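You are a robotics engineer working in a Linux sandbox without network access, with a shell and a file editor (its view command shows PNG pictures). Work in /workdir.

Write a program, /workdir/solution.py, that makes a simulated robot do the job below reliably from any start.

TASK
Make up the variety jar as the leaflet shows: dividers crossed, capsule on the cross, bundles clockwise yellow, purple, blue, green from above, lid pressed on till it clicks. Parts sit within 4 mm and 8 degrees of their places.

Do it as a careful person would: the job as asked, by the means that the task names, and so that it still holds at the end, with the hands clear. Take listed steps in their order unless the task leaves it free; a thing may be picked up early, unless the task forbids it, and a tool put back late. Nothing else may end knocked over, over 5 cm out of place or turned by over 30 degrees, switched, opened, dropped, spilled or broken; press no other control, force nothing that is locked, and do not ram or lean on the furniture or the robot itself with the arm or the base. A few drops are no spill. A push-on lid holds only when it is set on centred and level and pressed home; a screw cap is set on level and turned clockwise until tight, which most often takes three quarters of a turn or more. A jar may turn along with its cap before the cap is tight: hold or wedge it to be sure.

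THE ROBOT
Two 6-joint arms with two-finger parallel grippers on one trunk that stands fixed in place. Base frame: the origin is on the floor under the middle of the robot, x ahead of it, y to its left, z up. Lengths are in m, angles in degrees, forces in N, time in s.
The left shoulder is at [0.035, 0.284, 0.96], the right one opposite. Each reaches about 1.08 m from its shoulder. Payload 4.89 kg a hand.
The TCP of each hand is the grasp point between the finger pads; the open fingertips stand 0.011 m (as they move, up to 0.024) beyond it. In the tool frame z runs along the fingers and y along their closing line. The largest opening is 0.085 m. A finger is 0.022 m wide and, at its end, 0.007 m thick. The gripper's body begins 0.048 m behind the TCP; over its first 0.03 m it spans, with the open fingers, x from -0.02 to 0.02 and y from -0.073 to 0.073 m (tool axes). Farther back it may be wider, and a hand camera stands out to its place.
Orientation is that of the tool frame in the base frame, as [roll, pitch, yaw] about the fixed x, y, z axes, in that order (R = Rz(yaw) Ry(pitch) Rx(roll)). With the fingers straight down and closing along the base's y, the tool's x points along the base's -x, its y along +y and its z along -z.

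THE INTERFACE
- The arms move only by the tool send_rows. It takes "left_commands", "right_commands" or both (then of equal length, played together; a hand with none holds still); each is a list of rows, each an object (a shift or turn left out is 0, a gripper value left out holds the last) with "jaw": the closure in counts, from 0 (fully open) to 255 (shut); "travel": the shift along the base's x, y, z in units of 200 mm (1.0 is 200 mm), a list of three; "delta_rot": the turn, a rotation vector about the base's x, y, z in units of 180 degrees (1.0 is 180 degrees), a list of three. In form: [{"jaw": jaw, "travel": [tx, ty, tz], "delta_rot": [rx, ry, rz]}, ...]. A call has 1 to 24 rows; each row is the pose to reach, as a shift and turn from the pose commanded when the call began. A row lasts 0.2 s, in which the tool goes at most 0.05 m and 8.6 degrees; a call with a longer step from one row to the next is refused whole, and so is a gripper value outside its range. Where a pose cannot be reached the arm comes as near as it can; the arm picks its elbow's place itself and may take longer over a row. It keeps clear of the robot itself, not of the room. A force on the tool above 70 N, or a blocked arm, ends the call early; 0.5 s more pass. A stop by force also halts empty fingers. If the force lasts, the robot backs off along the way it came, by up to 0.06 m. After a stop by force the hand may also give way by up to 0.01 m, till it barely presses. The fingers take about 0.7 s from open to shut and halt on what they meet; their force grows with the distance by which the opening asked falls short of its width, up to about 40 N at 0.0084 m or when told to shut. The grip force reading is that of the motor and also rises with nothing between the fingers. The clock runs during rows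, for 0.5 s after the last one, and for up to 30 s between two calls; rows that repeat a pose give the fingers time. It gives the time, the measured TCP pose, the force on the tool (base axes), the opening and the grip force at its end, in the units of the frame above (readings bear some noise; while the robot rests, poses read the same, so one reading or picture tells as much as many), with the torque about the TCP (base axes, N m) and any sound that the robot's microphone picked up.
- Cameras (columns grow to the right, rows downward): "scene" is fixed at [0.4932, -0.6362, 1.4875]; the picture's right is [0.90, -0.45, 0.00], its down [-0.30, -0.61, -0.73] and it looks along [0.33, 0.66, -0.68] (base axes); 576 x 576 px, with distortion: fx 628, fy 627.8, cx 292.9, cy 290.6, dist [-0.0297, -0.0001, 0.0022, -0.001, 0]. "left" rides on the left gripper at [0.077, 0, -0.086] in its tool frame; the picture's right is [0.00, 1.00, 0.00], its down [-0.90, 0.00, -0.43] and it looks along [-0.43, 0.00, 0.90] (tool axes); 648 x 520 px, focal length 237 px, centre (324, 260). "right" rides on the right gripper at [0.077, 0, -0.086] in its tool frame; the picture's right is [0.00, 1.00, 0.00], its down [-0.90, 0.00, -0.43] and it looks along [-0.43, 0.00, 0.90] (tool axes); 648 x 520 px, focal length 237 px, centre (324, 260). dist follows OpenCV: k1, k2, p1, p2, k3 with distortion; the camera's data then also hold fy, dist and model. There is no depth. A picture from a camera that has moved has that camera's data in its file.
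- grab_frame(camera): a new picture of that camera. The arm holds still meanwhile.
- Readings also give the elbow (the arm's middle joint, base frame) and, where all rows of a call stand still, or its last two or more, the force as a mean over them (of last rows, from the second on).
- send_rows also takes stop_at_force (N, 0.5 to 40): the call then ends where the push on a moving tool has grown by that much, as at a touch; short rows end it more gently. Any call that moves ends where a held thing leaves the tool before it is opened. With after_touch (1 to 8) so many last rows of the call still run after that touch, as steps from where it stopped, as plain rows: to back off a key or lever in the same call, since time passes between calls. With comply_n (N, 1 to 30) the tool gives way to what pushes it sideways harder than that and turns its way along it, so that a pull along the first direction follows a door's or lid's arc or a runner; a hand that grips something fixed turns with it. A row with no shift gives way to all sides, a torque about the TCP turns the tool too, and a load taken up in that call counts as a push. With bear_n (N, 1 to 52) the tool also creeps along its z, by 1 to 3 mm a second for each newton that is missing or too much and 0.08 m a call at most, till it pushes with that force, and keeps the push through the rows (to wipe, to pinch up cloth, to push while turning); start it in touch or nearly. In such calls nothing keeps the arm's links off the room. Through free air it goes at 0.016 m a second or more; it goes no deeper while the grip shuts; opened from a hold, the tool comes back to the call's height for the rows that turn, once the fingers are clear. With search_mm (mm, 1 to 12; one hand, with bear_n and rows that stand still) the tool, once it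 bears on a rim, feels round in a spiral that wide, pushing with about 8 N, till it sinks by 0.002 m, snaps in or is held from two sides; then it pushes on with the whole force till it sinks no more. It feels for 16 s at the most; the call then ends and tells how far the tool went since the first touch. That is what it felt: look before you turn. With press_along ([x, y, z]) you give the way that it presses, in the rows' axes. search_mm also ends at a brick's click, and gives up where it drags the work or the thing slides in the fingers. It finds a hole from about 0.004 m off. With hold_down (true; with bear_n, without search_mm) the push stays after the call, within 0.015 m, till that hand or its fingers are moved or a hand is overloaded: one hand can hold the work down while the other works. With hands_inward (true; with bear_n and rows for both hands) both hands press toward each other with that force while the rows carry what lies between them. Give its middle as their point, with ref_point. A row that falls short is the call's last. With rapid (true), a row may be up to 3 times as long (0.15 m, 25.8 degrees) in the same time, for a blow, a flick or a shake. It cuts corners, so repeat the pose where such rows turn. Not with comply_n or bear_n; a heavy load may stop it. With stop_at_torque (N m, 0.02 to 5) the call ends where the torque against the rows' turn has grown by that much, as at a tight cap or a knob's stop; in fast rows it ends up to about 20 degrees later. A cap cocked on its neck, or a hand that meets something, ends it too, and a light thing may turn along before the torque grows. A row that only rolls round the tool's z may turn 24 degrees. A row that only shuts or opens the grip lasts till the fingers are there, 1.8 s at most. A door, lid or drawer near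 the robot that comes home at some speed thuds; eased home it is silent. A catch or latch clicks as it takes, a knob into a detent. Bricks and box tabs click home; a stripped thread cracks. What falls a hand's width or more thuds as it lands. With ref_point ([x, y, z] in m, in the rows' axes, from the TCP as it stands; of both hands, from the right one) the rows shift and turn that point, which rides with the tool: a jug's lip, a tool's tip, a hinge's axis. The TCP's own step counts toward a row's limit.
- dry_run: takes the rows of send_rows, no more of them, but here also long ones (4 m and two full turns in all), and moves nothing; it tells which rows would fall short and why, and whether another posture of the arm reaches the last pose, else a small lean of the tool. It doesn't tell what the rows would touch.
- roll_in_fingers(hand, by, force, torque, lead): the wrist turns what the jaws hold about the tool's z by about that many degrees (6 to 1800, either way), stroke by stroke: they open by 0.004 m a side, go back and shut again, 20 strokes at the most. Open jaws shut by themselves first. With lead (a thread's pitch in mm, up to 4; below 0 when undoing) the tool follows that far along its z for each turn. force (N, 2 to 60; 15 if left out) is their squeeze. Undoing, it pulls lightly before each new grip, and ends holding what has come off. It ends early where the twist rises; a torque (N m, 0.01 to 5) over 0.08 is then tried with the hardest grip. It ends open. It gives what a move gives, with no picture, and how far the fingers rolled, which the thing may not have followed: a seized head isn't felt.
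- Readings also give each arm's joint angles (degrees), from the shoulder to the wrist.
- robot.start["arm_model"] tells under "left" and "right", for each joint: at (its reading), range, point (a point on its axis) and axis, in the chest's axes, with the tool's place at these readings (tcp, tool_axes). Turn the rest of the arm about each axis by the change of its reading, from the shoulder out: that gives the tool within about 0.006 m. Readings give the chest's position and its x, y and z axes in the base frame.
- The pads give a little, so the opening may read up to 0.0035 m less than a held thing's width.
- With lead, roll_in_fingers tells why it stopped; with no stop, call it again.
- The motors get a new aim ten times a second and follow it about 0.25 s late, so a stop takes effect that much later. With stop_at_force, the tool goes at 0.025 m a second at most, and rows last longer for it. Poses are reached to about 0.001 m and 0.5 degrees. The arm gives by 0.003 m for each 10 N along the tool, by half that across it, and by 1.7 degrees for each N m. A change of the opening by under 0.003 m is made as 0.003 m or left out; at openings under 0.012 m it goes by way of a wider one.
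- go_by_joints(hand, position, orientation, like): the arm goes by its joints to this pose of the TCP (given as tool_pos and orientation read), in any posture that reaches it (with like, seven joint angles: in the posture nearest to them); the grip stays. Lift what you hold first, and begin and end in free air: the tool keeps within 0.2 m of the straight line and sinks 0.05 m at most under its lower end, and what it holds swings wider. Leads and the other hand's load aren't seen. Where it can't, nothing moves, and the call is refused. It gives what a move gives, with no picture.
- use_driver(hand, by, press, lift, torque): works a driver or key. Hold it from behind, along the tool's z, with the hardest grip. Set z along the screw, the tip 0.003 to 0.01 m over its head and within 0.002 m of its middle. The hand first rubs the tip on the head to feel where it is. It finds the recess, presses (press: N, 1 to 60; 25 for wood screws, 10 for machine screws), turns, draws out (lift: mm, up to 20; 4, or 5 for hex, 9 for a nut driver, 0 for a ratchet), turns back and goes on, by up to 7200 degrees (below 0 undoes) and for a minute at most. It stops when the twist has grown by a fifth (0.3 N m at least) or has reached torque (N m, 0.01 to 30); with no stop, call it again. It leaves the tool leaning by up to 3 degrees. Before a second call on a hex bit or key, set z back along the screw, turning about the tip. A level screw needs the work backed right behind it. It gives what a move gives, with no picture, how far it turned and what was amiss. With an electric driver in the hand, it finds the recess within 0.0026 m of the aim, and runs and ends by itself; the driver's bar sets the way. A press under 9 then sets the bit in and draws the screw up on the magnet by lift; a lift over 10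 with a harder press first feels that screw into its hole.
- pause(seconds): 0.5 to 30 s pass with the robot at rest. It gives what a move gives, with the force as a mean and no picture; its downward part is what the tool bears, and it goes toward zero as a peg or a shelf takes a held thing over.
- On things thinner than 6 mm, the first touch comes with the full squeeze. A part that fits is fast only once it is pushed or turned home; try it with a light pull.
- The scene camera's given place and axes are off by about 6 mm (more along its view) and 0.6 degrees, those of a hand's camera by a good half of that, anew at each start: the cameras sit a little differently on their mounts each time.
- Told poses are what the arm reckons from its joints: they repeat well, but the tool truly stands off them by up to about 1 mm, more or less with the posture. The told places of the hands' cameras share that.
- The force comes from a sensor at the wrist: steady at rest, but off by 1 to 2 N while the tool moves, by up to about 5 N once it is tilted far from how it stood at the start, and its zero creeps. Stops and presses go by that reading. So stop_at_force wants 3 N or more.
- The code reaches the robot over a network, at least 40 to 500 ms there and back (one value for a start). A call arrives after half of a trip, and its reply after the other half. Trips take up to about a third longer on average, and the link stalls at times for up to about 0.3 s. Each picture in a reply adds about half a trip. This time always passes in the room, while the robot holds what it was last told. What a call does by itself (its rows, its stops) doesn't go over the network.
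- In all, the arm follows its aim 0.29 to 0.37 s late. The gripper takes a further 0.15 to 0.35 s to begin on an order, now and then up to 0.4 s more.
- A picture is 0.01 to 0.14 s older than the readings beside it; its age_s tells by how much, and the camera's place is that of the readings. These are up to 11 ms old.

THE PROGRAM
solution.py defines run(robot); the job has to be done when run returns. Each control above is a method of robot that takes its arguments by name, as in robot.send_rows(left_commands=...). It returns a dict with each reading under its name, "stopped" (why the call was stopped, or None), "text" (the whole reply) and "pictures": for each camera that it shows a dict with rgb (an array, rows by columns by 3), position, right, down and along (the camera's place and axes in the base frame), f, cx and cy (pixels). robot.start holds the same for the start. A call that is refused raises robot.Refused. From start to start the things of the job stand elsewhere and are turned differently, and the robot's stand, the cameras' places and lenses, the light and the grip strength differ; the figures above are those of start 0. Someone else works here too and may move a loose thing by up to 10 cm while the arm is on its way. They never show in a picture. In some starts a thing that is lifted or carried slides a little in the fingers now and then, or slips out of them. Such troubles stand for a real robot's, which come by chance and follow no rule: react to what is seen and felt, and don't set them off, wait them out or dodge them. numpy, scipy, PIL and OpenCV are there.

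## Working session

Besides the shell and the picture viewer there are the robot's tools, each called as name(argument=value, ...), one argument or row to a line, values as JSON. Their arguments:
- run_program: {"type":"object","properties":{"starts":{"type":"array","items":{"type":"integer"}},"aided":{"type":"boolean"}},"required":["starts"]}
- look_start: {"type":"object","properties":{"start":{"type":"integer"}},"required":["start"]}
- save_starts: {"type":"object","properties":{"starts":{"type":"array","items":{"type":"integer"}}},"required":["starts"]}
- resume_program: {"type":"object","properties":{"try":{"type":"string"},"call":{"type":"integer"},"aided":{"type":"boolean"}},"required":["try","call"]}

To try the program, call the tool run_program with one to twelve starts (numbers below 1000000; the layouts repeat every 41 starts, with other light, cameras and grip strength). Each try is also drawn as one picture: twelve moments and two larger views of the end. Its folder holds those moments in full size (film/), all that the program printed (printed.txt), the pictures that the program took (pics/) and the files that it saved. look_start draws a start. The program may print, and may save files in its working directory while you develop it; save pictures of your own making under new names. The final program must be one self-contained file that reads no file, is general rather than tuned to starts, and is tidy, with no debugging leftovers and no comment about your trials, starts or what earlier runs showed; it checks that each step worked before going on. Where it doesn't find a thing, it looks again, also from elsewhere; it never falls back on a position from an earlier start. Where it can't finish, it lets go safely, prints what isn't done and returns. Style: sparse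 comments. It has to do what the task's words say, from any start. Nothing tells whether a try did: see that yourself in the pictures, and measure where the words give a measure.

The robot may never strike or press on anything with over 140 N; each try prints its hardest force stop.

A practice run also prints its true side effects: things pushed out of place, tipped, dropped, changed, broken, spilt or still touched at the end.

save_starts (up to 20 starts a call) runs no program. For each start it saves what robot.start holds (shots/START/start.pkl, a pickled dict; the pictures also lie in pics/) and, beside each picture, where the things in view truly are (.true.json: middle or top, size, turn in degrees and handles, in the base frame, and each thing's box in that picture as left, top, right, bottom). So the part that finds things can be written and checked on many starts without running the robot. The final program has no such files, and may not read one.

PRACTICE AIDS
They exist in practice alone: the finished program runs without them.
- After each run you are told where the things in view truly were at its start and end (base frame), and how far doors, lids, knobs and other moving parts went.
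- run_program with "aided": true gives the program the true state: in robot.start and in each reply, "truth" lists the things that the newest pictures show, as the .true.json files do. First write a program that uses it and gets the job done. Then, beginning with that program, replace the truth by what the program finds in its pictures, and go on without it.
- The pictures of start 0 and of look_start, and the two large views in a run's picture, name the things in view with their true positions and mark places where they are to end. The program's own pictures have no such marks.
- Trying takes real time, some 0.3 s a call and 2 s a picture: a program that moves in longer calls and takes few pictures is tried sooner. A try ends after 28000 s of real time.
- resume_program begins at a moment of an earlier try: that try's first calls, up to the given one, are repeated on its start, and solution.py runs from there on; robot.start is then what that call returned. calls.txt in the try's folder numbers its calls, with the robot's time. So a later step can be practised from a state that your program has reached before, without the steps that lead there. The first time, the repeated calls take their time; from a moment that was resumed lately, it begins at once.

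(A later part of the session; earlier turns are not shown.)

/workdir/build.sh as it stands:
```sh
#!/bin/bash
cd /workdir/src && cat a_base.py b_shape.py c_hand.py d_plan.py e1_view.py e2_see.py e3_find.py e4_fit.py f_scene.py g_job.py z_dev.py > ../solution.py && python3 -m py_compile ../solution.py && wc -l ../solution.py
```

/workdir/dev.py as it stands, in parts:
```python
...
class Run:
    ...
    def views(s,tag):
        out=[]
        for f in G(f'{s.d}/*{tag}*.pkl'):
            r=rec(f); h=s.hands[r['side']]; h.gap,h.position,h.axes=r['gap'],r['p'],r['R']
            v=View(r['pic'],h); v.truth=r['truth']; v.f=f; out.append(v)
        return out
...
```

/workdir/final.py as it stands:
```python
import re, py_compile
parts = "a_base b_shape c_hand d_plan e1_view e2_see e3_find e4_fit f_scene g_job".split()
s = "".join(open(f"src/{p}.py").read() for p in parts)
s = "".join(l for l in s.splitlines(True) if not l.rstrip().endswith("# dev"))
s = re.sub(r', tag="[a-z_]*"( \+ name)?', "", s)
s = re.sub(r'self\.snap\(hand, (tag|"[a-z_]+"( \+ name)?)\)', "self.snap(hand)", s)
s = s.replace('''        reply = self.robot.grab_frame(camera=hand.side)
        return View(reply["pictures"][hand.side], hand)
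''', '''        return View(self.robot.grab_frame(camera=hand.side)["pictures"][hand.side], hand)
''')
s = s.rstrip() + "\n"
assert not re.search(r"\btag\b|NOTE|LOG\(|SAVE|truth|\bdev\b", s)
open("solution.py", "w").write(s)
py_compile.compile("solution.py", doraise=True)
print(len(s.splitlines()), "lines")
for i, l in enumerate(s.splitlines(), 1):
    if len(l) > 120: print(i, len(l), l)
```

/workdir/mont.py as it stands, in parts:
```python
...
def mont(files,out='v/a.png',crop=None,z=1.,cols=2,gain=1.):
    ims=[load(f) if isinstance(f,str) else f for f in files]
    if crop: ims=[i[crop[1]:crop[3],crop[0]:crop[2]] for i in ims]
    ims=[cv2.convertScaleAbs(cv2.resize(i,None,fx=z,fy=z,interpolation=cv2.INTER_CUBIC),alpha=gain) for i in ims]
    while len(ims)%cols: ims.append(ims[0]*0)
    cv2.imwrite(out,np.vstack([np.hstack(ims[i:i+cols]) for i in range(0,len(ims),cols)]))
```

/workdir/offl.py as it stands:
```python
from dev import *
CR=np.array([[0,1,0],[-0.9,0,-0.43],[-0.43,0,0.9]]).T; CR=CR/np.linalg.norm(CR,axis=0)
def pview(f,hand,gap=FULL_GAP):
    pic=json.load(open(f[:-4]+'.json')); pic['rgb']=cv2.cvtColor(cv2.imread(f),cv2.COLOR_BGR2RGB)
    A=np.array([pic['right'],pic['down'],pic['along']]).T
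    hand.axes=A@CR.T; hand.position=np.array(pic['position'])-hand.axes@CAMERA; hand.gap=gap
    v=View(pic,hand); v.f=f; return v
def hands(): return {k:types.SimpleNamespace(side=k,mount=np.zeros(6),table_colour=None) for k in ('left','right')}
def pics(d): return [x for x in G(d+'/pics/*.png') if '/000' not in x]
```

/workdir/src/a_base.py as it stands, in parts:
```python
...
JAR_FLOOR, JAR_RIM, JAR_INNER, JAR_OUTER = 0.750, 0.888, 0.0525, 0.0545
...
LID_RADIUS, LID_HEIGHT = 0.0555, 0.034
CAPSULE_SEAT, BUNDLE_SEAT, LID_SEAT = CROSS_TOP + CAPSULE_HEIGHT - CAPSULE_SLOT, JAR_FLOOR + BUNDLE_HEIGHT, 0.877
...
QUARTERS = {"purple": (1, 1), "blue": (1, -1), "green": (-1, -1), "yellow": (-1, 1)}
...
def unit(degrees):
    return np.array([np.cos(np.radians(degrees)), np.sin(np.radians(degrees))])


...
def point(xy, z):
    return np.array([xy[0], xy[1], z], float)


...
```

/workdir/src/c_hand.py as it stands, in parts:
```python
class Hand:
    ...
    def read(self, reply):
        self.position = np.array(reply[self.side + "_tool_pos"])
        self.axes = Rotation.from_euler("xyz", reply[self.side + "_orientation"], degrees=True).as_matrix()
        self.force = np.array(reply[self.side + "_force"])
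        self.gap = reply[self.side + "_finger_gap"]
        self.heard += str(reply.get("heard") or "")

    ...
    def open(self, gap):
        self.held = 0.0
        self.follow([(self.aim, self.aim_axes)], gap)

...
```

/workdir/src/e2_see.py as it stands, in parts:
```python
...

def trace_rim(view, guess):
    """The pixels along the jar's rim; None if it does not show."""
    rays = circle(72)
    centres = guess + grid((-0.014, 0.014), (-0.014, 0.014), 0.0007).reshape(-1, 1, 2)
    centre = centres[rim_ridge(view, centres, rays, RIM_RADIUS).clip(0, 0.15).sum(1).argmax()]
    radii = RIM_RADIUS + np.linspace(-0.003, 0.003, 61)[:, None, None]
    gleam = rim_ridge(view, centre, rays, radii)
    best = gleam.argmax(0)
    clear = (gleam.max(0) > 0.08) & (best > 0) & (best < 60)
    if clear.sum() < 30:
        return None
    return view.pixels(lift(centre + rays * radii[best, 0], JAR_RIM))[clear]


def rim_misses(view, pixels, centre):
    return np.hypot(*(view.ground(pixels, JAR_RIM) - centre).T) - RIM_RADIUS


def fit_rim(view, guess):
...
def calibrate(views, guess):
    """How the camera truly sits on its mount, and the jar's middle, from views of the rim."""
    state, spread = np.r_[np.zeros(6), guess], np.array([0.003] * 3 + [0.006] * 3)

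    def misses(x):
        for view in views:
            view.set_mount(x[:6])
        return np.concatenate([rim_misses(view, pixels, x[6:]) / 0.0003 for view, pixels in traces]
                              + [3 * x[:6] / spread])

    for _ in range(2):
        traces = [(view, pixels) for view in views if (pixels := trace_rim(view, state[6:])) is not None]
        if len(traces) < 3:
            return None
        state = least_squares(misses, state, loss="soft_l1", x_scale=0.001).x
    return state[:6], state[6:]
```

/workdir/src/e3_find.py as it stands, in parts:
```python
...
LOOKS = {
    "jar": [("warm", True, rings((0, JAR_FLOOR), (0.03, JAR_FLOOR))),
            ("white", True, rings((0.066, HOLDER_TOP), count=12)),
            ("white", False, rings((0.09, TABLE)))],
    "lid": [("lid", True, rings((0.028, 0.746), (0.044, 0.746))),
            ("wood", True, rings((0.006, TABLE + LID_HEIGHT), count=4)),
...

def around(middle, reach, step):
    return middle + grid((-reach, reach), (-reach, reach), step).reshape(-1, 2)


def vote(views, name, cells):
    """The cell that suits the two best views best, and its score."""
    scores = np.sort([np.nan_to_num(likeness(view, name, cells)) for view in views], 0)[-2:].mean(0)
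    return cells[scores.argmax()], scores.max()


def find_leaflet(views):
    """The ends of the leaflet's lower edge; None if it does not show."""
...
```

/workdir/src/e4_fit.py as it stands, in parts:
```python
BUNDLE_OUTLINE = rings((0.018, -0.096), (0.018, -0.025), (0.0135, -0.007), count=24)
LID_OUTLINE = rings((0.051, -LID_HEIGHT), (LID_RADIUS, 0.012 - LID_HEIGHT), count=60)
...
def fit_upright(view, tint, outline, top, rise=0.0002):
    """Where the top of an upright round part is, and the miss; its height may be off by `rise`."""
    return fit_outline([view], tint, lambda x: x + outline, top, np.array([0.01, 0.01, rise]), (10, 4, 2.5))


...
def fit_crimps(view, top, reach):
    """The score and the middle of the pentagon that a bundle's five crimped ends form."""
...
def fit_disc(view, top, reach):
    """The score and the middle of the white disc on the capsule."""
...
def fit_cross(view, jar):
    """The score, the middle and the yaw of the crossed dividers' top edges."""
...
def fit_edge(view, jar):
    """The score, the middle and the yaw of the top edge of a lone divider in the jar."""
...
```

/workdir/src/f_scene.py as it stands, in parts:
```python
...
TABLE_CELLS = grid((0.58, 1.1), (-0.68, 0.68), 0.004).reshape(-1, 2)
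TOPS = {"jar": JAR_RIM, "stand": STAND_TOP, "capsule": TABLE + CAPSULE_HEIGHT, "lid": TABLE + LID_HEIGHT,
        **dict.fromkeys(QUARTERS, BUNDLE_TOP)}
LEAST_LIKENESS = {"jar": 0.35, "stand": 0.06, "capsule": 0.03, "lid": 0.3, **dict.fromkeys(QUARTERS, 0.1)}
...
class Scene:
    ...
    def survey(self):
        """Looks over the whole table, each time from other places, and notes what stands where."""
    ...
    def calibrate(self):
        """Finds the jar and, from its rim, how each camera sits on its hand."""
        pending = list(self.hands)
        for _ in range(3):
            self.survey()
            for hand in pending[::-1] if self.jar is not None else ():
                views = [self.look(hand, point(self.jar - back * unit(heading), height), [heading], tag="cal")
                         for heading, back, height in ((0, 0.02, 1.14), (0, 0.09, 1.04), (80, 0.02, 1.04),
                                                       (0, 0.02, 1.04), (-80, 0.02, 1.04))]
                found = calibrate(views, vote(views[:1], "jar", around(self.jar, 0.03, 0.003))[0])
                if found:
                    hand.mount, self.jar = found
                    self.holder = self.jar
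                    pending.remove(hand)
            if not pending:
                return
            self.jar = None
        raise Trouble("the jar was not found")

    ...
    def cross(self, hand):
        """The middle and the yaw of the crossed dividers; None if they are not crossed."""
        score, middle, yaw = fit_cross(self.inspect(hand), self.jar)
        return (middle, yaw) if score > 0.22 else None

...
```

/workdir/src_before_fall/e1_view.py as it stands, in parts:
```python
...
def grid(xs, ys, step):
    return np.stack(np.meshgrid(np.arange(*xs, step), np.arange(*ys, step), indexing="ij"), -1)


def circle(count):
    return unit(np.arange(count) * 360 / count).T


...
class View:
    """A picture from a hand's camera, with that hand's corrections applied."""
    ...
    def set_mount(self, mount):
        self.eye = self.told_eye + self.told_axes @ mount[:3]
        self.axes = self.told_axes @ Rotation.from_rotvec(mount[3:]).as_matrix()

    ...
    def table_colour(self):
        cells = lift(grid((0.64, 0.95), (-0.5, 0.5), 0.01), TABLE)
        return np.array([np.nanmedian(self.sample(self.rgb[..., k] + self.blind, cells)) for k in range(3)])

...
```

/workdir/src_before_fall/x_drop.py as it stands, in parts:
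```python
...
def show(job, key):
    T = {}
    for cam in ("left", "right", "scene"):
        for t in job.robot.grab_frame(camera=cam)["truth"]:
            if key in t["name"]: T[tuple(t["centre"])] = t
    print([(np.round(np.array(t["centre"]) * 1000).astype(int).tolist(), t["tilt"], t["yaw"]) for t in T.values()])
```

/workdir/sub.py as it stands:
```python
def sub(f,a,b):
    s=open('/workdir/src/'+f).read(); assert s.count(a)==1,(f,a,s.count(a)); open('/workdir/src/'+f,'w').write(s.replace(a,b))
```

```bash
cd /workdir && echo "TABLE_CELLS = grid((0.58, 1.1), (-0.68, 0.68), 0.004).reshape(-1, 2)" >> offl.py; cat > t172.py <<'E'
from offl import *
np.set_printoptions(precision=4,suppress=True)
f=pics(sys.argv[1]); H=hands()
sv=[pview(x,H['left' if 'left' in x else 'right']) for x in f[:4]]
H['left'].table_colour=np.mean([v.table_colour() for v in sv[:2]],0); H['right'].table_colour=np.mean([v.table_colour() for v in sv[2:]],0)
jar,sc=vote(sv,'jar',TABLE_CELLS); print(jar,sc)
for side,fs in (('right',f[4:9]),('left',f[9:14])):
    vs=[pview(x,H[side]) for x in fs]
    g=vote(vs[:1],'jar',around(jar,0.03,0.003)); print(side,'guess',g)
    print([None if (p:=trace_rim(v,g[0])) is None else len(p) for v in vs])
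    m,j=calibrate(vs,g[0]); print(m,j); H[side].mount=m
    for v in vs:
        p=trace_rim(v,j)
        if p is not None: e=rim_misses(v,p,j); print('  ',len(p),'%.2f %.2f'%(e.mean()*1000,e.std()*1000))
    jar=j
for x in f[16:18]:
    v=pview(x,H['left']); p=trace_rim(v,jar); print(None if p is None else len(p), fit_rim(v,jar))
    if p is not None: print(np.round(rim_misses(v,p,jar)*1000,1))
E
python3 t172.py 083_start172
```

```text
[0.78  0.088] 0.7889263097971462
right guess (array([0.78 , 0.082]), np.float64(0.5821277154409844))
[49, 42, 48, 48, 53]
[-0.0026 -0.0014  0.0073  0.0047  0.0075  0.001 ] [0.776  0.0802]
   72 0.18 0.45
   70 -0.03 0.36
   55 0.04 0.13
   61 0.04 0.18
   72 0.03 0.15
left guess (array([0.776 , 0.0622]), np.float64(0.3171195517547415))
[None, 39, 35, 53, 39]
[-0.003  -0.0042  0.0013 -0.0179 -0.0016  0.0444] [0.7755 0.0798]
   54 1.04 2.28
   40 2.23 2.37
   40 4.52 1.47
   40 4.54 1.15
   55 0.07 1.46
42 None
[-1.7 -1.9 -1.8 -1.9 -1.5 -1.5 -1.1 -0.8 -0.7 -0.6 -0.   0.2  0.6  1.   1.3  1.7  2.   2.6  2.9  3.1  3.7  4.   2.3  2.   1.7  1.2  0.9  0.5  0.3 -0.1 -0.4 -0.7 -0.8 -1.1 -1.2 -1.3 -1.6 -1.6 -1.7
 -2.1 -2.2 -1.9]
42 None
[ 1.8  2.   2.   2.9  3.5  3.6  2.8  4.6  4.8  4.9  4.3  4.6  0.7  0.  -0.2 -0.5 -0.6 -0.7 -0.9 -1.3 -1.4 -1.6 -1.7 -1.5 -1.9 -1.8 -2.1 -2.  -1.4 -1.8 -1.2 -1.5 -0.9 -1.1 -0.7 -0.4 -0.1  0.1  0.5
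  0.5  1.1  1.3]
```

```bash
cd /workdir && cat > calset.py <<'E'
from offl import *
import re
def calsets():
    seen={}
    for d in sorted(glob.glob('runs/0*_start*')):
        n=int(d.split('start')[1])
        if len(glob.glob(d+'/*_cal.pkl'))==10 and len(glob.glob(d+'/00[1-4]*survey.pkl'))==4: seen[n]=d[5:]
    return seen
def loadset(d):
    H=hands(); out={}
    def pv(f):
        r=rec(f); h=H[r['side']]; h.gap,h.position,h.axes=r['gap'],r['p'],r['R']; v=View(r['pic'],h); v.truth=r['truth']; return v
    sv=[pv(f) for f in G(d+'/00[1-4]*survey.pkl')]
    H['left'].table_colour=np.mean([v.table_colour() for v in sv[:2]],0); H['right'].table_colour=np.mean([v.table_colour() for v in sv[2:]],0)
    cv=[pv(f) for f in G(d+'/*_cal.pkl')]
    tj=[t['centre'][:2] for v in cv for t in v.truth or [] if 'variety' in t['name']]
    return sv,cv[:5],cv[5:],(np.array(tj[0]) if tj else None)
E
python3 - <<'E'
from calset import *
S=calsets(); print(len(S),sorted(S))
res=[]
for n,d in sorted(S.items()):
    sv,a,b,tj=loadset(d)
    if tj is None: continue
    jar,sc=vote(sv,'jar',TABLE_CELLS)
    row=[n,np.linalg.norm(jar-tj)*1000,sc]
    for vs in (a,b):
        g=vote(vs[:1],'jar',around(jar,0.03,0.003)); row+=[np.linalg.norm(g[0]-tj)*1000,g[1]]
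    res.append(row)
res=np.array(res); np.set_printoptions(precision=2,suppress=True,linewidth=150)
print(len(res)); print(np.percentile(res,[0,5,50,95,100],axis=0))
E
```

```text
121 [0, 1, 2, 3, 4, 5, 6, 7, 8, 9, 10, 11, 12, 13, 14, 15, 16, 17, 18, 19, 20, 21, 22, 23, 24, 25, 26, 27, 28, 29, 41, 42, 43, 44, 45, 46, 47, 48, 49, 50, 51, 52, 53, 54, 55, 56, 57, 58, 59, 60, 61, 62, 63, 64, 65, 66, 67, 68, 69, 70, 82, 83, 84, 85, 86, 88, 90, 91, 92, 93, 94, 95, 96, 97, 98, 99, 100, 101, 102, 103, 104, 105, 106, 107, 108, 109, 110, 111, 123, 124, 125, 126, 127, 128, 129, 130, 131, 132, 133, 134, 135, 136, 137, 138, 139, 140, 141, 142, 143, 144, 145, 146, 147, 148, 149, 150, 151, 152, 164, 165, 183]
120
[[  0.     1.     0.67   1.41   0.3    1.     0.25]
 [  6.95   2.24   0.69   3.     0.33   3.16   0.31]
 [ 82.5    6.4    0.74   8.77   0.57  10.     0.39]
 [149.05  12.55   0.84  14.32   0.8   18.39   0.8 ]
 [183.    14.32   0.88  19.21   0.88  29.41   0.85]]
```

```bash
cd /workdir && cp src/e2_see.py /tmp/e2_old.py && python3 - <<'E'
from sub import sub
sub('e2_see.py','''def trace_rim(view, guess):
    """The pixels along the jar's rim; None if it does not show."""
    rays = circle(72)
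    centres = guess + grid((-0.014, 0.014), (-0.014, 0.014), 0.0007).reshape(-1, 1, 2)
''','''def trace_rim(view, guess, reach=0.014):
    """The pixels along the jar's rim; None if it does not show."""
    rays, centres = circle(72), around(guess, reach, reach / 20)[:, None]
''')
sub('e2_see.py','''    for _ in range(2):
        traces = [(view, pixels) for view in views if (pixels := trace_rim(view, state[6:])) is not None]
        if len(traces) < 3:
            return None
        state = least_squares(misses, state, loss="soft_l1", x_scale=0.001).x
    return state[:6], state[6:]
''','''    for reach in (0.03, 0.014, 0.014, 0.007):
        traces = [(view, pixels) for view in views if (pixels := trace_rim(view, state[6:], reach)) is not None]
        if len(traces) < 3:
            return None
        fit = least_squares(misses, state, loss="soft_l1", x_scale=0.001)
        state = fit.x
    STAT[:] = [len(fit.fun), (abs(fit.fun) < 2).sum(), len(traces)]
    return (state[:6], state[6:]) if (abs(fit.fun) < 2).sum() > 0 else None
''')
sub('e3_find.py','''def around(middle, reach, step):
    return middle + grid((-reach, reach), (-reach, reach), step).reshape(-1, 2)


''','')
sub('e1_view.py','''def circle(count):''','''def around(middle, reach, step):
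    return middle + grid((-reach, reach), (-reach, reach), step).reshape(-1, 2)


def circle(count):''')
E
cat > tcal.py <<'E'
from calset import *
import dev,time
from multiprocessing import Pool
dev.STAT=[0,0,0]
def one(a):
    n,d=a; rng=np.random.default_rng(n)
    sv,A,B,tj=loadset(d)
    if tj is None: return []
    jar,sc=vote(sv,'jar',TABLE_CELLS); out=[]
    for vs in (A,B):
        t=time.time(); r=calibrate(vs,jar); t=time.time()-t; st=list(dev.STAT)
        if r is None: print(n,'none'); continue
        for v in vs: v.set_mount(np.zeros(6))
        r2=calibrate(vs,tj+0.024*unit(rng.uniform(0,360))); st2=list(dev.STAT)
        dm=np.abs(r2[0]-r[0]).max()*1000 if r2 else 99
        out.append([n,np.linalg.norm(r[1]-tj)*1000,*st,st[1]/st[0],abs(r[0][:3]).max()*1000,abs(r[0][3:]).max()*1000,dm,st2[1],t])
    return out
if __name__=='__main__':
    with Pool(2) as p: res=np.array(sum(p.map(one,sorted(calsets().items())),[]))
    np.set_printoptions(precision=2,suppress=True,linewidth=150)
    print(len(res),'n err N good views frac pos rot dm good2 t'); print(np.percentile(res,[0,2,50,98,100],axis=0))
    print(res[(res[:,8]>1)|(res[:,3]<200)])
E
OMP_NUM_THREADS=1 OPENBLAS_NUM_THREADS=1 python3 tcal.py
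```

```text
240 n err N good views frac pos rot dm good2 t
[[  0.     0.05 301.   269.     5.     0.83   0.23   0.87   0.   270.     0.8 ]
 [  3.     0.09 321.34 291.     5.     0.86   0.95   1.21   0.02 293.56   0.83]
 [ 82.5    0.66 359.   331.     5.     0.94   3.5    4.98   0.09 331.     1.4 ]
 [164.     1.78 366.   349.22   5.     0.97   8.96  12.39   0.7  349.44   2.07]
 [183.     2.2  366.   354.     5.     0.99  13.13  14.77   1.53 353.     2.21]]
[[ 60.     1.01 366.   312.     5.     0.85   3.14   6.83   1.53 309.     2.21]
 [ 98.     0.84 317.   273.     5.     0.86   5.69   5.94   1.08 277.     1.37]]
```

```bash
cd /workdir && python3 - <<'E'
from sub import sub
sub('e2_see.py','''    STAT[:] = [len(fit.fun), (abs(fit.fun) < 2).sum(), len(traces)]
    return (state[:6], state[6:]) if (abs(fit.fun) < 2).sum() > 0 else None
''','''    return (state[:6], state[6:]) if (abs(fit.fun) < 2).sum() > 200 else None
''')
sub('f_scene.py','''                found = calibrate(views, vote(views[:1], "jar", around(self.jar, 0.03, 0.003))[0])
                if found:
''','''                if found := calibrate(views, self.jar):
''')
E
sed -i 's/m,j=calibrate(vs,g\[0\])/m,j=calibrate(vs,jar)/' t172.py; python3 t172.py 083_start172 | cut -c1-150
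```

```text
[0.78  0.088] 0.7889263097971462
right guess (array([0.78 , 0.082]), np.float64(0.5821277154409844))
[49, 42, 48, 48, 53]
[-0.0027 -0.0014  0.0072  0.0045  0.0083  0.0009] [0.776  0.0802]
   72 0.20 0.44
   70 -0.02 0.36
   55 0.04 0.14
   61 0.04 0.18
   72 0.02 0.15
left guess (array([0.776 , 0.0622]), np.float64(0.31720047755320396))
[None, 39, 35, 53, 39]
[ 0.0003 -0.0003  0.01   -0.0005 -0.0043 -0.002 ] [0.7757 0.0797]
   72 0.12 0.33
   72 0.08 0.62
   72 0.08 0.13
   72 -0.00 0.13
   72 -0.05 0.17
69 [0.7758 0.0797]
[ 0.1  0.3 -0.4 -0.1 -0.  -0.2 -0.1 -0.2 -0.2 -0.2 -0.2  0.  -0.   0.1 -0.1 -0.  -0.2 -0.   0.  -0.2 -0.  -0.1 -0.3 -0.3 -0.2 -0.1 -0.2 -0.2 -0.2 -0.2
 -0.3 -0.2 -0.1  0.  -0.1 -0.1  0.1  0.1  0.1  0.1  0.1 -0.2  0.   0.1 -0.1 -0.  -0.1  0.1 -0.   0.  -0.2  0.1  0.   0.2 -0.1  0.2 -0.  -0.   0.2  0.3
69 [0.7756 0.0796]
[-0.2 -0.1 -0.3  0.1  0.  -1.3 -0.2 -0.2 -0.2 -0.3 -0.3  0.  -0.1 -0.1 -0.1  0.1  0.  -0.  -0.4 -1.3 -1.1  0.1 -0.3 -0.1 -0.2 -0.1 -0.1 -0.   0.   0. 
  0.1  0.3  0.2  0.4  0.3  0.2  0.3  0.2  0.2  0.3  0.   0.2  0.   0.2  0.2 -0.1  0.  -0.1  0.2  0.1 -0.2 -0.1  0.   0.  -0.  -0.  -0.1  0.   0.1 -0.2
```

```bash
cd /workdir && cat > marg.py <<'E'
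from calset import *
from multiprocessing import Pool
import collections
exec(open('src/f_scene.py').read().split('class Scene')[0])
def pv(f):
    r=rec(f); h=types.SimpleNamespace(side=r['side'],mount=r['mount'],table_colour=r['tc'],gap=r['gap'],position=r['p'],axes=r['R'])
    v=View(r['pic'],h); v.truth=r['truth'] or []; v.f=f; return v
KEY={'capsule':'capsule','lid':'lid','stand':'stand','jar':'variety'}
def near(T,name,xy):
    c=[np.array(t['centre']) for t in T if KEY.get(name,'small bundle') in t['name']]
    return min(c,key=lambda p:np.linalg.norm(p[:2]-xy)) if c else None
def one(a):
    n,d=a; out=[]
    sv,A,B,tj=loadset(d)
    if tj is None: return []
    T=[t for v in sv for t in v.truth or []]
    out.append(('leaflet',n,float(find_leaflet(sv) is not None),0))
    cells=TABLE_CELLS
    for name in LOOKS:
        m,s=vote(sv,name,cells); p=near(T,name,m)
        out.append(('survey '+name,n,s/LEAST_LIKENESS[name],np.linalg.norm(p[:2]-m)*1000 if p is not None else -1))
    for f in G(d+'/*_top_*.pkl'):
        name=f.split('_top_')[1][:-4]
        if name not in LOOKS: continue
        v=pv(f); p=near(v.truth,name,v.eye[:2])
        if p is None or v.hand.table_colour is None: continue
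        c=around(p[:2],0.13,0.004); c=c[np.hypot(*(c-tj).T)>JAR_OUTER]
        m,s=vote([v],name,c); out.append(('vote '+name,n,s/LEAST_LIKENESS[name],np.linalg.norm(p[:2]-m)*1000))
        top=point(m,TOPS[name])
        if name=='lid':
            t,miss=fit_upright(v,'warm',LID_OUTLINE,top); out.append(('meas lid',n,1.2/miss,np.linalg.norm(t[:2]-p[:2])*1000))
        else:
            s,t=fit_disc(v,top,0.01) if name=='capsule' else fit_crimps(v,top,0.026)
            out.append(('meas '+('capsule' if name=='capsule' else 'bundle'),n,s/(0.09 if name=='capsule' else 0.2),np.linalg.norm(t-p[:2])*1000))
    return out
if __name__=='__main__':
    with Pool(2) as p: res=sum(p.map(one,sorted(calsets().items())),[])
    pickle.dump(res,open('v/marg.pkl','wb'))
    g=collections.defaultdict(list)
    for k,*r in res: g[k].append(r)
    for k,r in g.items():
        r=np.array(r); i=np.argsort(r[:,1])[:3]; j=np.argsort(-r[:,2])[:3]
        print('%-15s'%k,len(r),'median %.1f'%np.median(r[:,1]),'low',['%d:%.2f'%(r[a,0],r[a,1]) for a in i],'err',['%d:%.1f'%(r[a,0],r[a,2]) for a in j])
E
OMP_NUM_THREADS=1 OPENBLAS_NUM_THREADS=1 timeout 570 python3 marg.py
```

```text
(no output)
```

```bash
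cd /workdir && OMP_NUM_THREADS=1 OPENBLAS_NUM_THREADS=1 python3 marg.py > v/marg.txt 2>&1; cat v/marg.txt
```

```text
Still running in the background as job /tmp/bash_jobs.1000/d151116cb830 (pid 13995).
```

```bash
cd /workdir && cat v/marg.txt
```

```text
leaflet         120 median 1.0 low ['0:1.00', '2:1.00', '3:1.00'] err ['0:0.0', '2:0.0', '3:0.0']
survey jar      120 median 2.1 low ['5:1.91', '151:1.91', '53:1.93'] err ['4:14.3', '18:13.9', '57:13.6']
survey lid      120 median 3.0 low ['15:2.50', '62:2.75', '103:2.75'] err ['15:14.3', '105:11.0', '152:10.4']
survey capsule  120 median 5.9 low ['142:1.21', '63:1.82', '183:1.86'] err ['165:12.2', '16:11.2', '139:10.0']
survey stand    120 median 7.6 low ['141:4.76', '100:4.83', '59:4.84'] err ['100:40.8', '59:38.9', '141:30.6']
survey purple   120 median 4.9 low ['45:2.81', '48:2.84', '152:2.91'] err ['91:19.7', '136:19.0', '146:17.0']
survey blue     120 median 4.2 low ['14:2.24', '54:2.65', '45:2.76'] err ['124:16.0', '140:16.0', '103:15.0']
survey green    120 median 5.7 low ['86:3.67', '45:3.82', '127:3.92'] err ['124:18.4', '22:16.3', '58:16.1']
survey yellow   120 median 2.7 low ['99:1.54', '86:1.71', '152:1.76'] err ['91:22.8', '136:17.1', '4:16.3']
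vote capsule    208 median 7.1 low ['44:0.00', '84:0.00', '144:0.00'] err ['44:183.8', '84:183.8', '144:183.8']
meas capsule    208 median 3.1 low ['84:0.00', '144:0.00', '44:0.03'] err ['84:198.0', '144:198.0', '44:192.9']
vote purple     86 median 8.7 low ['97:6.11', '94:6.23', '17:6.44'] err ['97:11.7', '100:8.5', '95:6.3']
meas bundle     345 median 2.9 low ['2:1.97', '60:2.05', '10:2.05'] err ['95:2.7', '165:2.7', '45:2.4']
vote blue       86 median 6.1 low ['109:3.47', '97:3.69', '21:4.22'] err ['127:11.7', '85:8.5', '92:8.5']
vote green      86 median 9.5 low ['24:6.41', '20:6.63', '129:6.94'] err ['47:8.5', '111:8.5', '105:6.3']
vote yellow     87 median 5.9 low ['183:3.94', '165:4.09', '43:4.10'] err ['129:11.7', '12:8.5', '22:8.5']
vote lid        109 median 2.9 low ['21:2.31', '18:2.54', '127:2.55'] err ['44:8.5', '5:6.3', '19:6.3']
meas lid        109 median 3.6 low ['125:2.42', '142:2.53', '19:2.56'] err ['82:2.9', '128:2.7', '54:2.3']
```

```bash
cd /workdir && cat > marg2.py <<'E'
from marg import *
def two(d):
    n=int(d.split('start')[1]); out=[]; L=G(d+'/*.pkl')
    for k,f in enumerate(L):
        tag=f.split('/')[-1][4:-4].split('_',1)[1]
        if tag=='inside':
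            v=pv(f); tj=[np.array(t['centre']) for t in v.truth if 'variety' in t['name']]
            ins=lambda key,z:[t for t in v.truth if key in t['name'] and np.hypot(*(np.array(t['centre'])-tj[0])[:2])<0.045 and t['centre'][2]<z]
            if not tj: continue
            if ins('lid',0.91):
                t,miss=fit_upright(v,'warm',LID_OUTLINE,point(tj[0],LID_SEAT+LID_HEIGHT),0.01)
                if v.eye[2]>1.06: out.append(('lid',n,2/miss,np.linalg.norm(t[:2]-tj[0][:2])*1000))
                continue
            p=trace_rim(v,tj[0][:2]); j=fit_rim(v,tj[0][:2])
            if j is None: out.append(('rim',n,0,99)); continue
            out.append(('rim',n,(abs(rim_misses(v,p,j))<0.00075).sum()/30,np.linalg.norm(j-tj[0][:2])*1000))
            c=ins('slotted',0.805)
            if len(c)==1 and not ins('small',0.81) and not ins('capsule',0.86): s,m,y=fit_edge(v,j); out.append(('edge',n,s/0.13,abs(y-90)))
            if not c and not ins('small',0.81) and not ins('capsule',0.86): out.append(('no edge',n,0.13/fit_edge(v,j)[0],0))
            if len(c)==1 and not ins('small',0.81) and not ins('capsule',0.86): out.append(('no cross',n,0.22/fit_cross(v,j)[0],0))
            if len(c)==2:
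                s,m,y=fit_cross(v,j); out.append(('cross',n,s/0.22,abs(y)))
                s=fit_disc(v,point(m,CAPSULE_SEAT),0.002)[0]
                if not ins('small',0.81): out.append(('disc',n,s/0.15,0) if ins('capsule',0.856) else ('no disc',n,0.15/max(s,.01),0))
                B=ins('small',0.807)
                if len(B)==4:
                    for b in B:
                        s,m=fit_crimps(v,point(j+0.022*np.sign(np.array(b['centre'][:2])-j),BUNDLE_SEAT),0.007); out.append(('crimps',n,s/0.28,np.linalg.norm(m-b['centre'][:2])*1000))
        elif tag.startswith('pre_') and tag[4:] in LOOKS:
            v=pv(f); name=tag[4:]; p=near(v.truth,name,v.tool[:2])
            if p is None: continue
            top=point(p,TOPS[name])
            if name in QUARTERS:
                t,miss=fit_upright(v,name,BUNDLE_OUTLINE,top); out.append(('pre bundle',n,14/miss,np.linalg.norm(t-top)*1000))
            elif name=='lid':
                t,miss=fit_upright(v,'warm',LID_OUTLINE,top); out.append(('pre lid',n,1.2/miss,np.linalg.norm(t-top)*1000))
            else:
                s,t=fit_disc(v,top,0.01); out.append(('pre capsule',n,s/0.09,np.linalg.norm(t-top[:2])*1000))
    return out
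if __name__=='__main__':
    D=[d[5:] for k in ('069','070','082') for d in sorted(glob.glob(f'runs/{k}_*'))]
    with Pool(2) as p: res=sum(p.map(two,D),[])
    g=collections.defaultdict(list)
    for k,*r in res: g[k].append(r)
    for k,r in g.items():
        r=np.array(r); i=np.argsort(r[:,1])[:3]; j=np.argsort(-r[:,2])[:3]
        print('%-12s'%k,len(r),'median %.1f'%np.median(r[:,1]),'low',['%d:%.2f'%(r[a,0],r[a,1]) for a in i],'err',['%d:%.1f'%(r[a,0],r[a,2]) for a in j])
E
OMP_NUM_THREADS=1 OPENBLAS_NUM_THREADS=1 python3 marg2.py; python3 -c "
from calset import *
S=calsets()
for n in (44,84,144): print(S[n], open('runs/'+S[n]+'/printed.txt').read()[-400:])"
```

```text
Still running in the background as job /tmp/bash_jobs.1000/3fc3fb5d07dc (pid 14291).
```

```bash
cat /tmp/bash_jobs.1000/3fc3fb5d07dc/stdout; tail -3 /tmp/bash_jobs.1000/3fc3fb5d07dc/stderr
```

```text
rim          550 median 2.4 low ['183:2.17', '105:2.17', '97:2.20'] err ['105:2.2', '105:2.1', '165:2.1']
no edge      40 median 2.4 low ['101:1.71', '97:1.80', '99:1.83'] err ['100:0.0', '101:0.0', '123:0.0']
edge         36 median 3.0 low ['125:2.10', '165:2.31', '126:2.41'] err ['100:0.0', '101:0.0', '123:0.0']
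no cross     36 median 4.9 low ['24:3.41', '21:3.72', '164:3.73'] err ['100:0.0', '101:0.0', '123:0.0']
cross        474 median 2.2 low ['125:1.07', '28:1.14', '28:1.16'] err ['29:4.0', '29:4.0', '29:3.0']
no disc      44 median 6.3 low ['152:3.66', '98:3.67', '123:3.99'] err ['100:0.0', '101:0.0', '123:0.0']
pre capsule  83 median 3.4 low ['129:1.91', '123:2.32', '164:2.33'] err ['105:1.9', '105:1.9', '101:1.5']
disc         98 median 2.5 low ['125:2.15', '99:2.17', '165:2.17'] err ['100:0.0', '100:0.0', '100:0.0']
pre bundle   272 median 11.1 low ['99:2.05', '164:2.11', '164:2.11'] err ['183:4.4', '152:4.3', '98:4.1']
crimps       420 median 2.3 low ['99:1.62', '165:1.64', '125:1.65'] err ['165:3.0', '165:2.9', '165:2.6']
pre lid      72 median 5.0 low ['128:3.21', '125:3.62', '183:3.64'] err ['128:17.9', '22:13.8', '20:1.5']
lid          34 median 7.9 low ['99:4.09', '100:4.36', '124:4.64'] err ['104:1.6', '20:1.5', '165:1.3']
033_start44 mesh 4; capsule: it has moved
capsule: it is not where it was
peck 0 [0. 0.] slide 1 sunk 10.3; 1.6; lid [0. 0.] 12 -0.2; 
057_start84 mesh 4; capsule: it has moved
capsule: it is not where it was
peck 0 [0. 0.] slide 2 sunk 11.1; 1.5; lid [0. 0.] 12 0.4; 
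074_start144 mesh 3; it has moved; it is not where it was; right 70 35 0 0 0.0177; DROP 0.47; it slipped out of the fingers; [([1015, 107, 752], 180, -158.0)]
DROP 0.47; it slipped out of the fingers; [([888, 347, 757], 0, 131.0)]
```

```bash
cd /workdir && python3 - <<'E'
from sub import sub
sub('f_scene.py','if score > 0.22 else None','if score > 0.14 else None')
from marg import *
ims=[]
for d in glob.glob('runs/0[67][09]_start128')+glob.glob('runs/0[67][09]_start22'):
    print(d,open(d+'/printed.txt').read()[-330:])
    for f in G(d[5:]+'/*_lid.pkl'):
        v=pv(f); t=[t for t in v.truth if 'lid' in t['name']]
        if not t: continue
        t=t[0]; top=point(t['centre'],TOPS['lid']); x,miss=fit_upright(v,'warm',LID_OUTLINE,top)
        print(f[-22:],t['centre'],t['tilt'],np.round((x-top)*1000,1),round(miss,2))
        if np.linalg.norm(x-top)>0.01: ims.append(f)
mont(ims,cols=2)
E
```

```text
runs/069_start128 mesh 4; peck 0 [0. 0.] slide 3 sunk 11.1; lid: it has moved
1.4; lid [0. 0.] 19 0.1; 
8/068_left_top_lid.pkl [0.705, 0.542, 0.757] 0 [0.2 2.1 0. ] 0.33
8/069_left_pre_lid.pkl [0.682, 0.509, 0.757] 0 [ 9.9 15.   0. ] 0.37
8/071_left_top_lid.pkl [0.655, 0.468, 0.757] 0 [1.4 2.3 0. ] 0.38
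8/072_left_top_lid.pkl [0.655, 0.468, 0.757] 0 [1.4 0.5 0. ] 0.38
8/073_left_pre_lid.pkl [0.655, 0.468, 0.757] 0 [0.8 0.1 0. ] 0.32
8/074_left_pre_lid.pkl [0.655, 0.468, 0.757] 0 [ 0.7 -0.3  0. ] 0.27
/075_left_grip_lid.pkl [0.655, 0.468, 0.757] 0 [ 0.9 -0.3  0. ] 0.29
runs/070_start22 mesh 4; peck 0 [0. 0.] slide 1 sunk 10.5; lid: it has moved
1.3; lid [0. 0.] 19 0.1; 
2/067_left_top_lid.pkl [0.87, 0.465, 0.757] 0 [0.7 0.8 0. ] 0.34
2/068_left_pre_lid.pkl [0.916, 0.411, 0.757] 0 [-8.7 10.7  0. ] 0.21
2/070_left_top_lid.pkl [0.919, 0.407, 0.757] 0 [1.  0.8 0. ] 0.39
2/071_left_top_lid.pkl [0.919, 0.407, 0.757] 0 [0.2 0.2 0. ] 0.31
2/072_left_pre_lid.pkl [0.919, 0.407, 0.757] 0 [0.2 0.7 0. ] 0.25
2/073_left_pre_lid.pkl [0.919, 0.407, 0.757] 0 [-0.2  0.8  0. ] 0.16
/074_left_grip_lid.pkl [0.919, 0.408, 0.757] 0 [-0.1 -0.3  0. ] 0.2
```

```bash
cd /workdir && python3 final.py
```

```text
1480 lines
```

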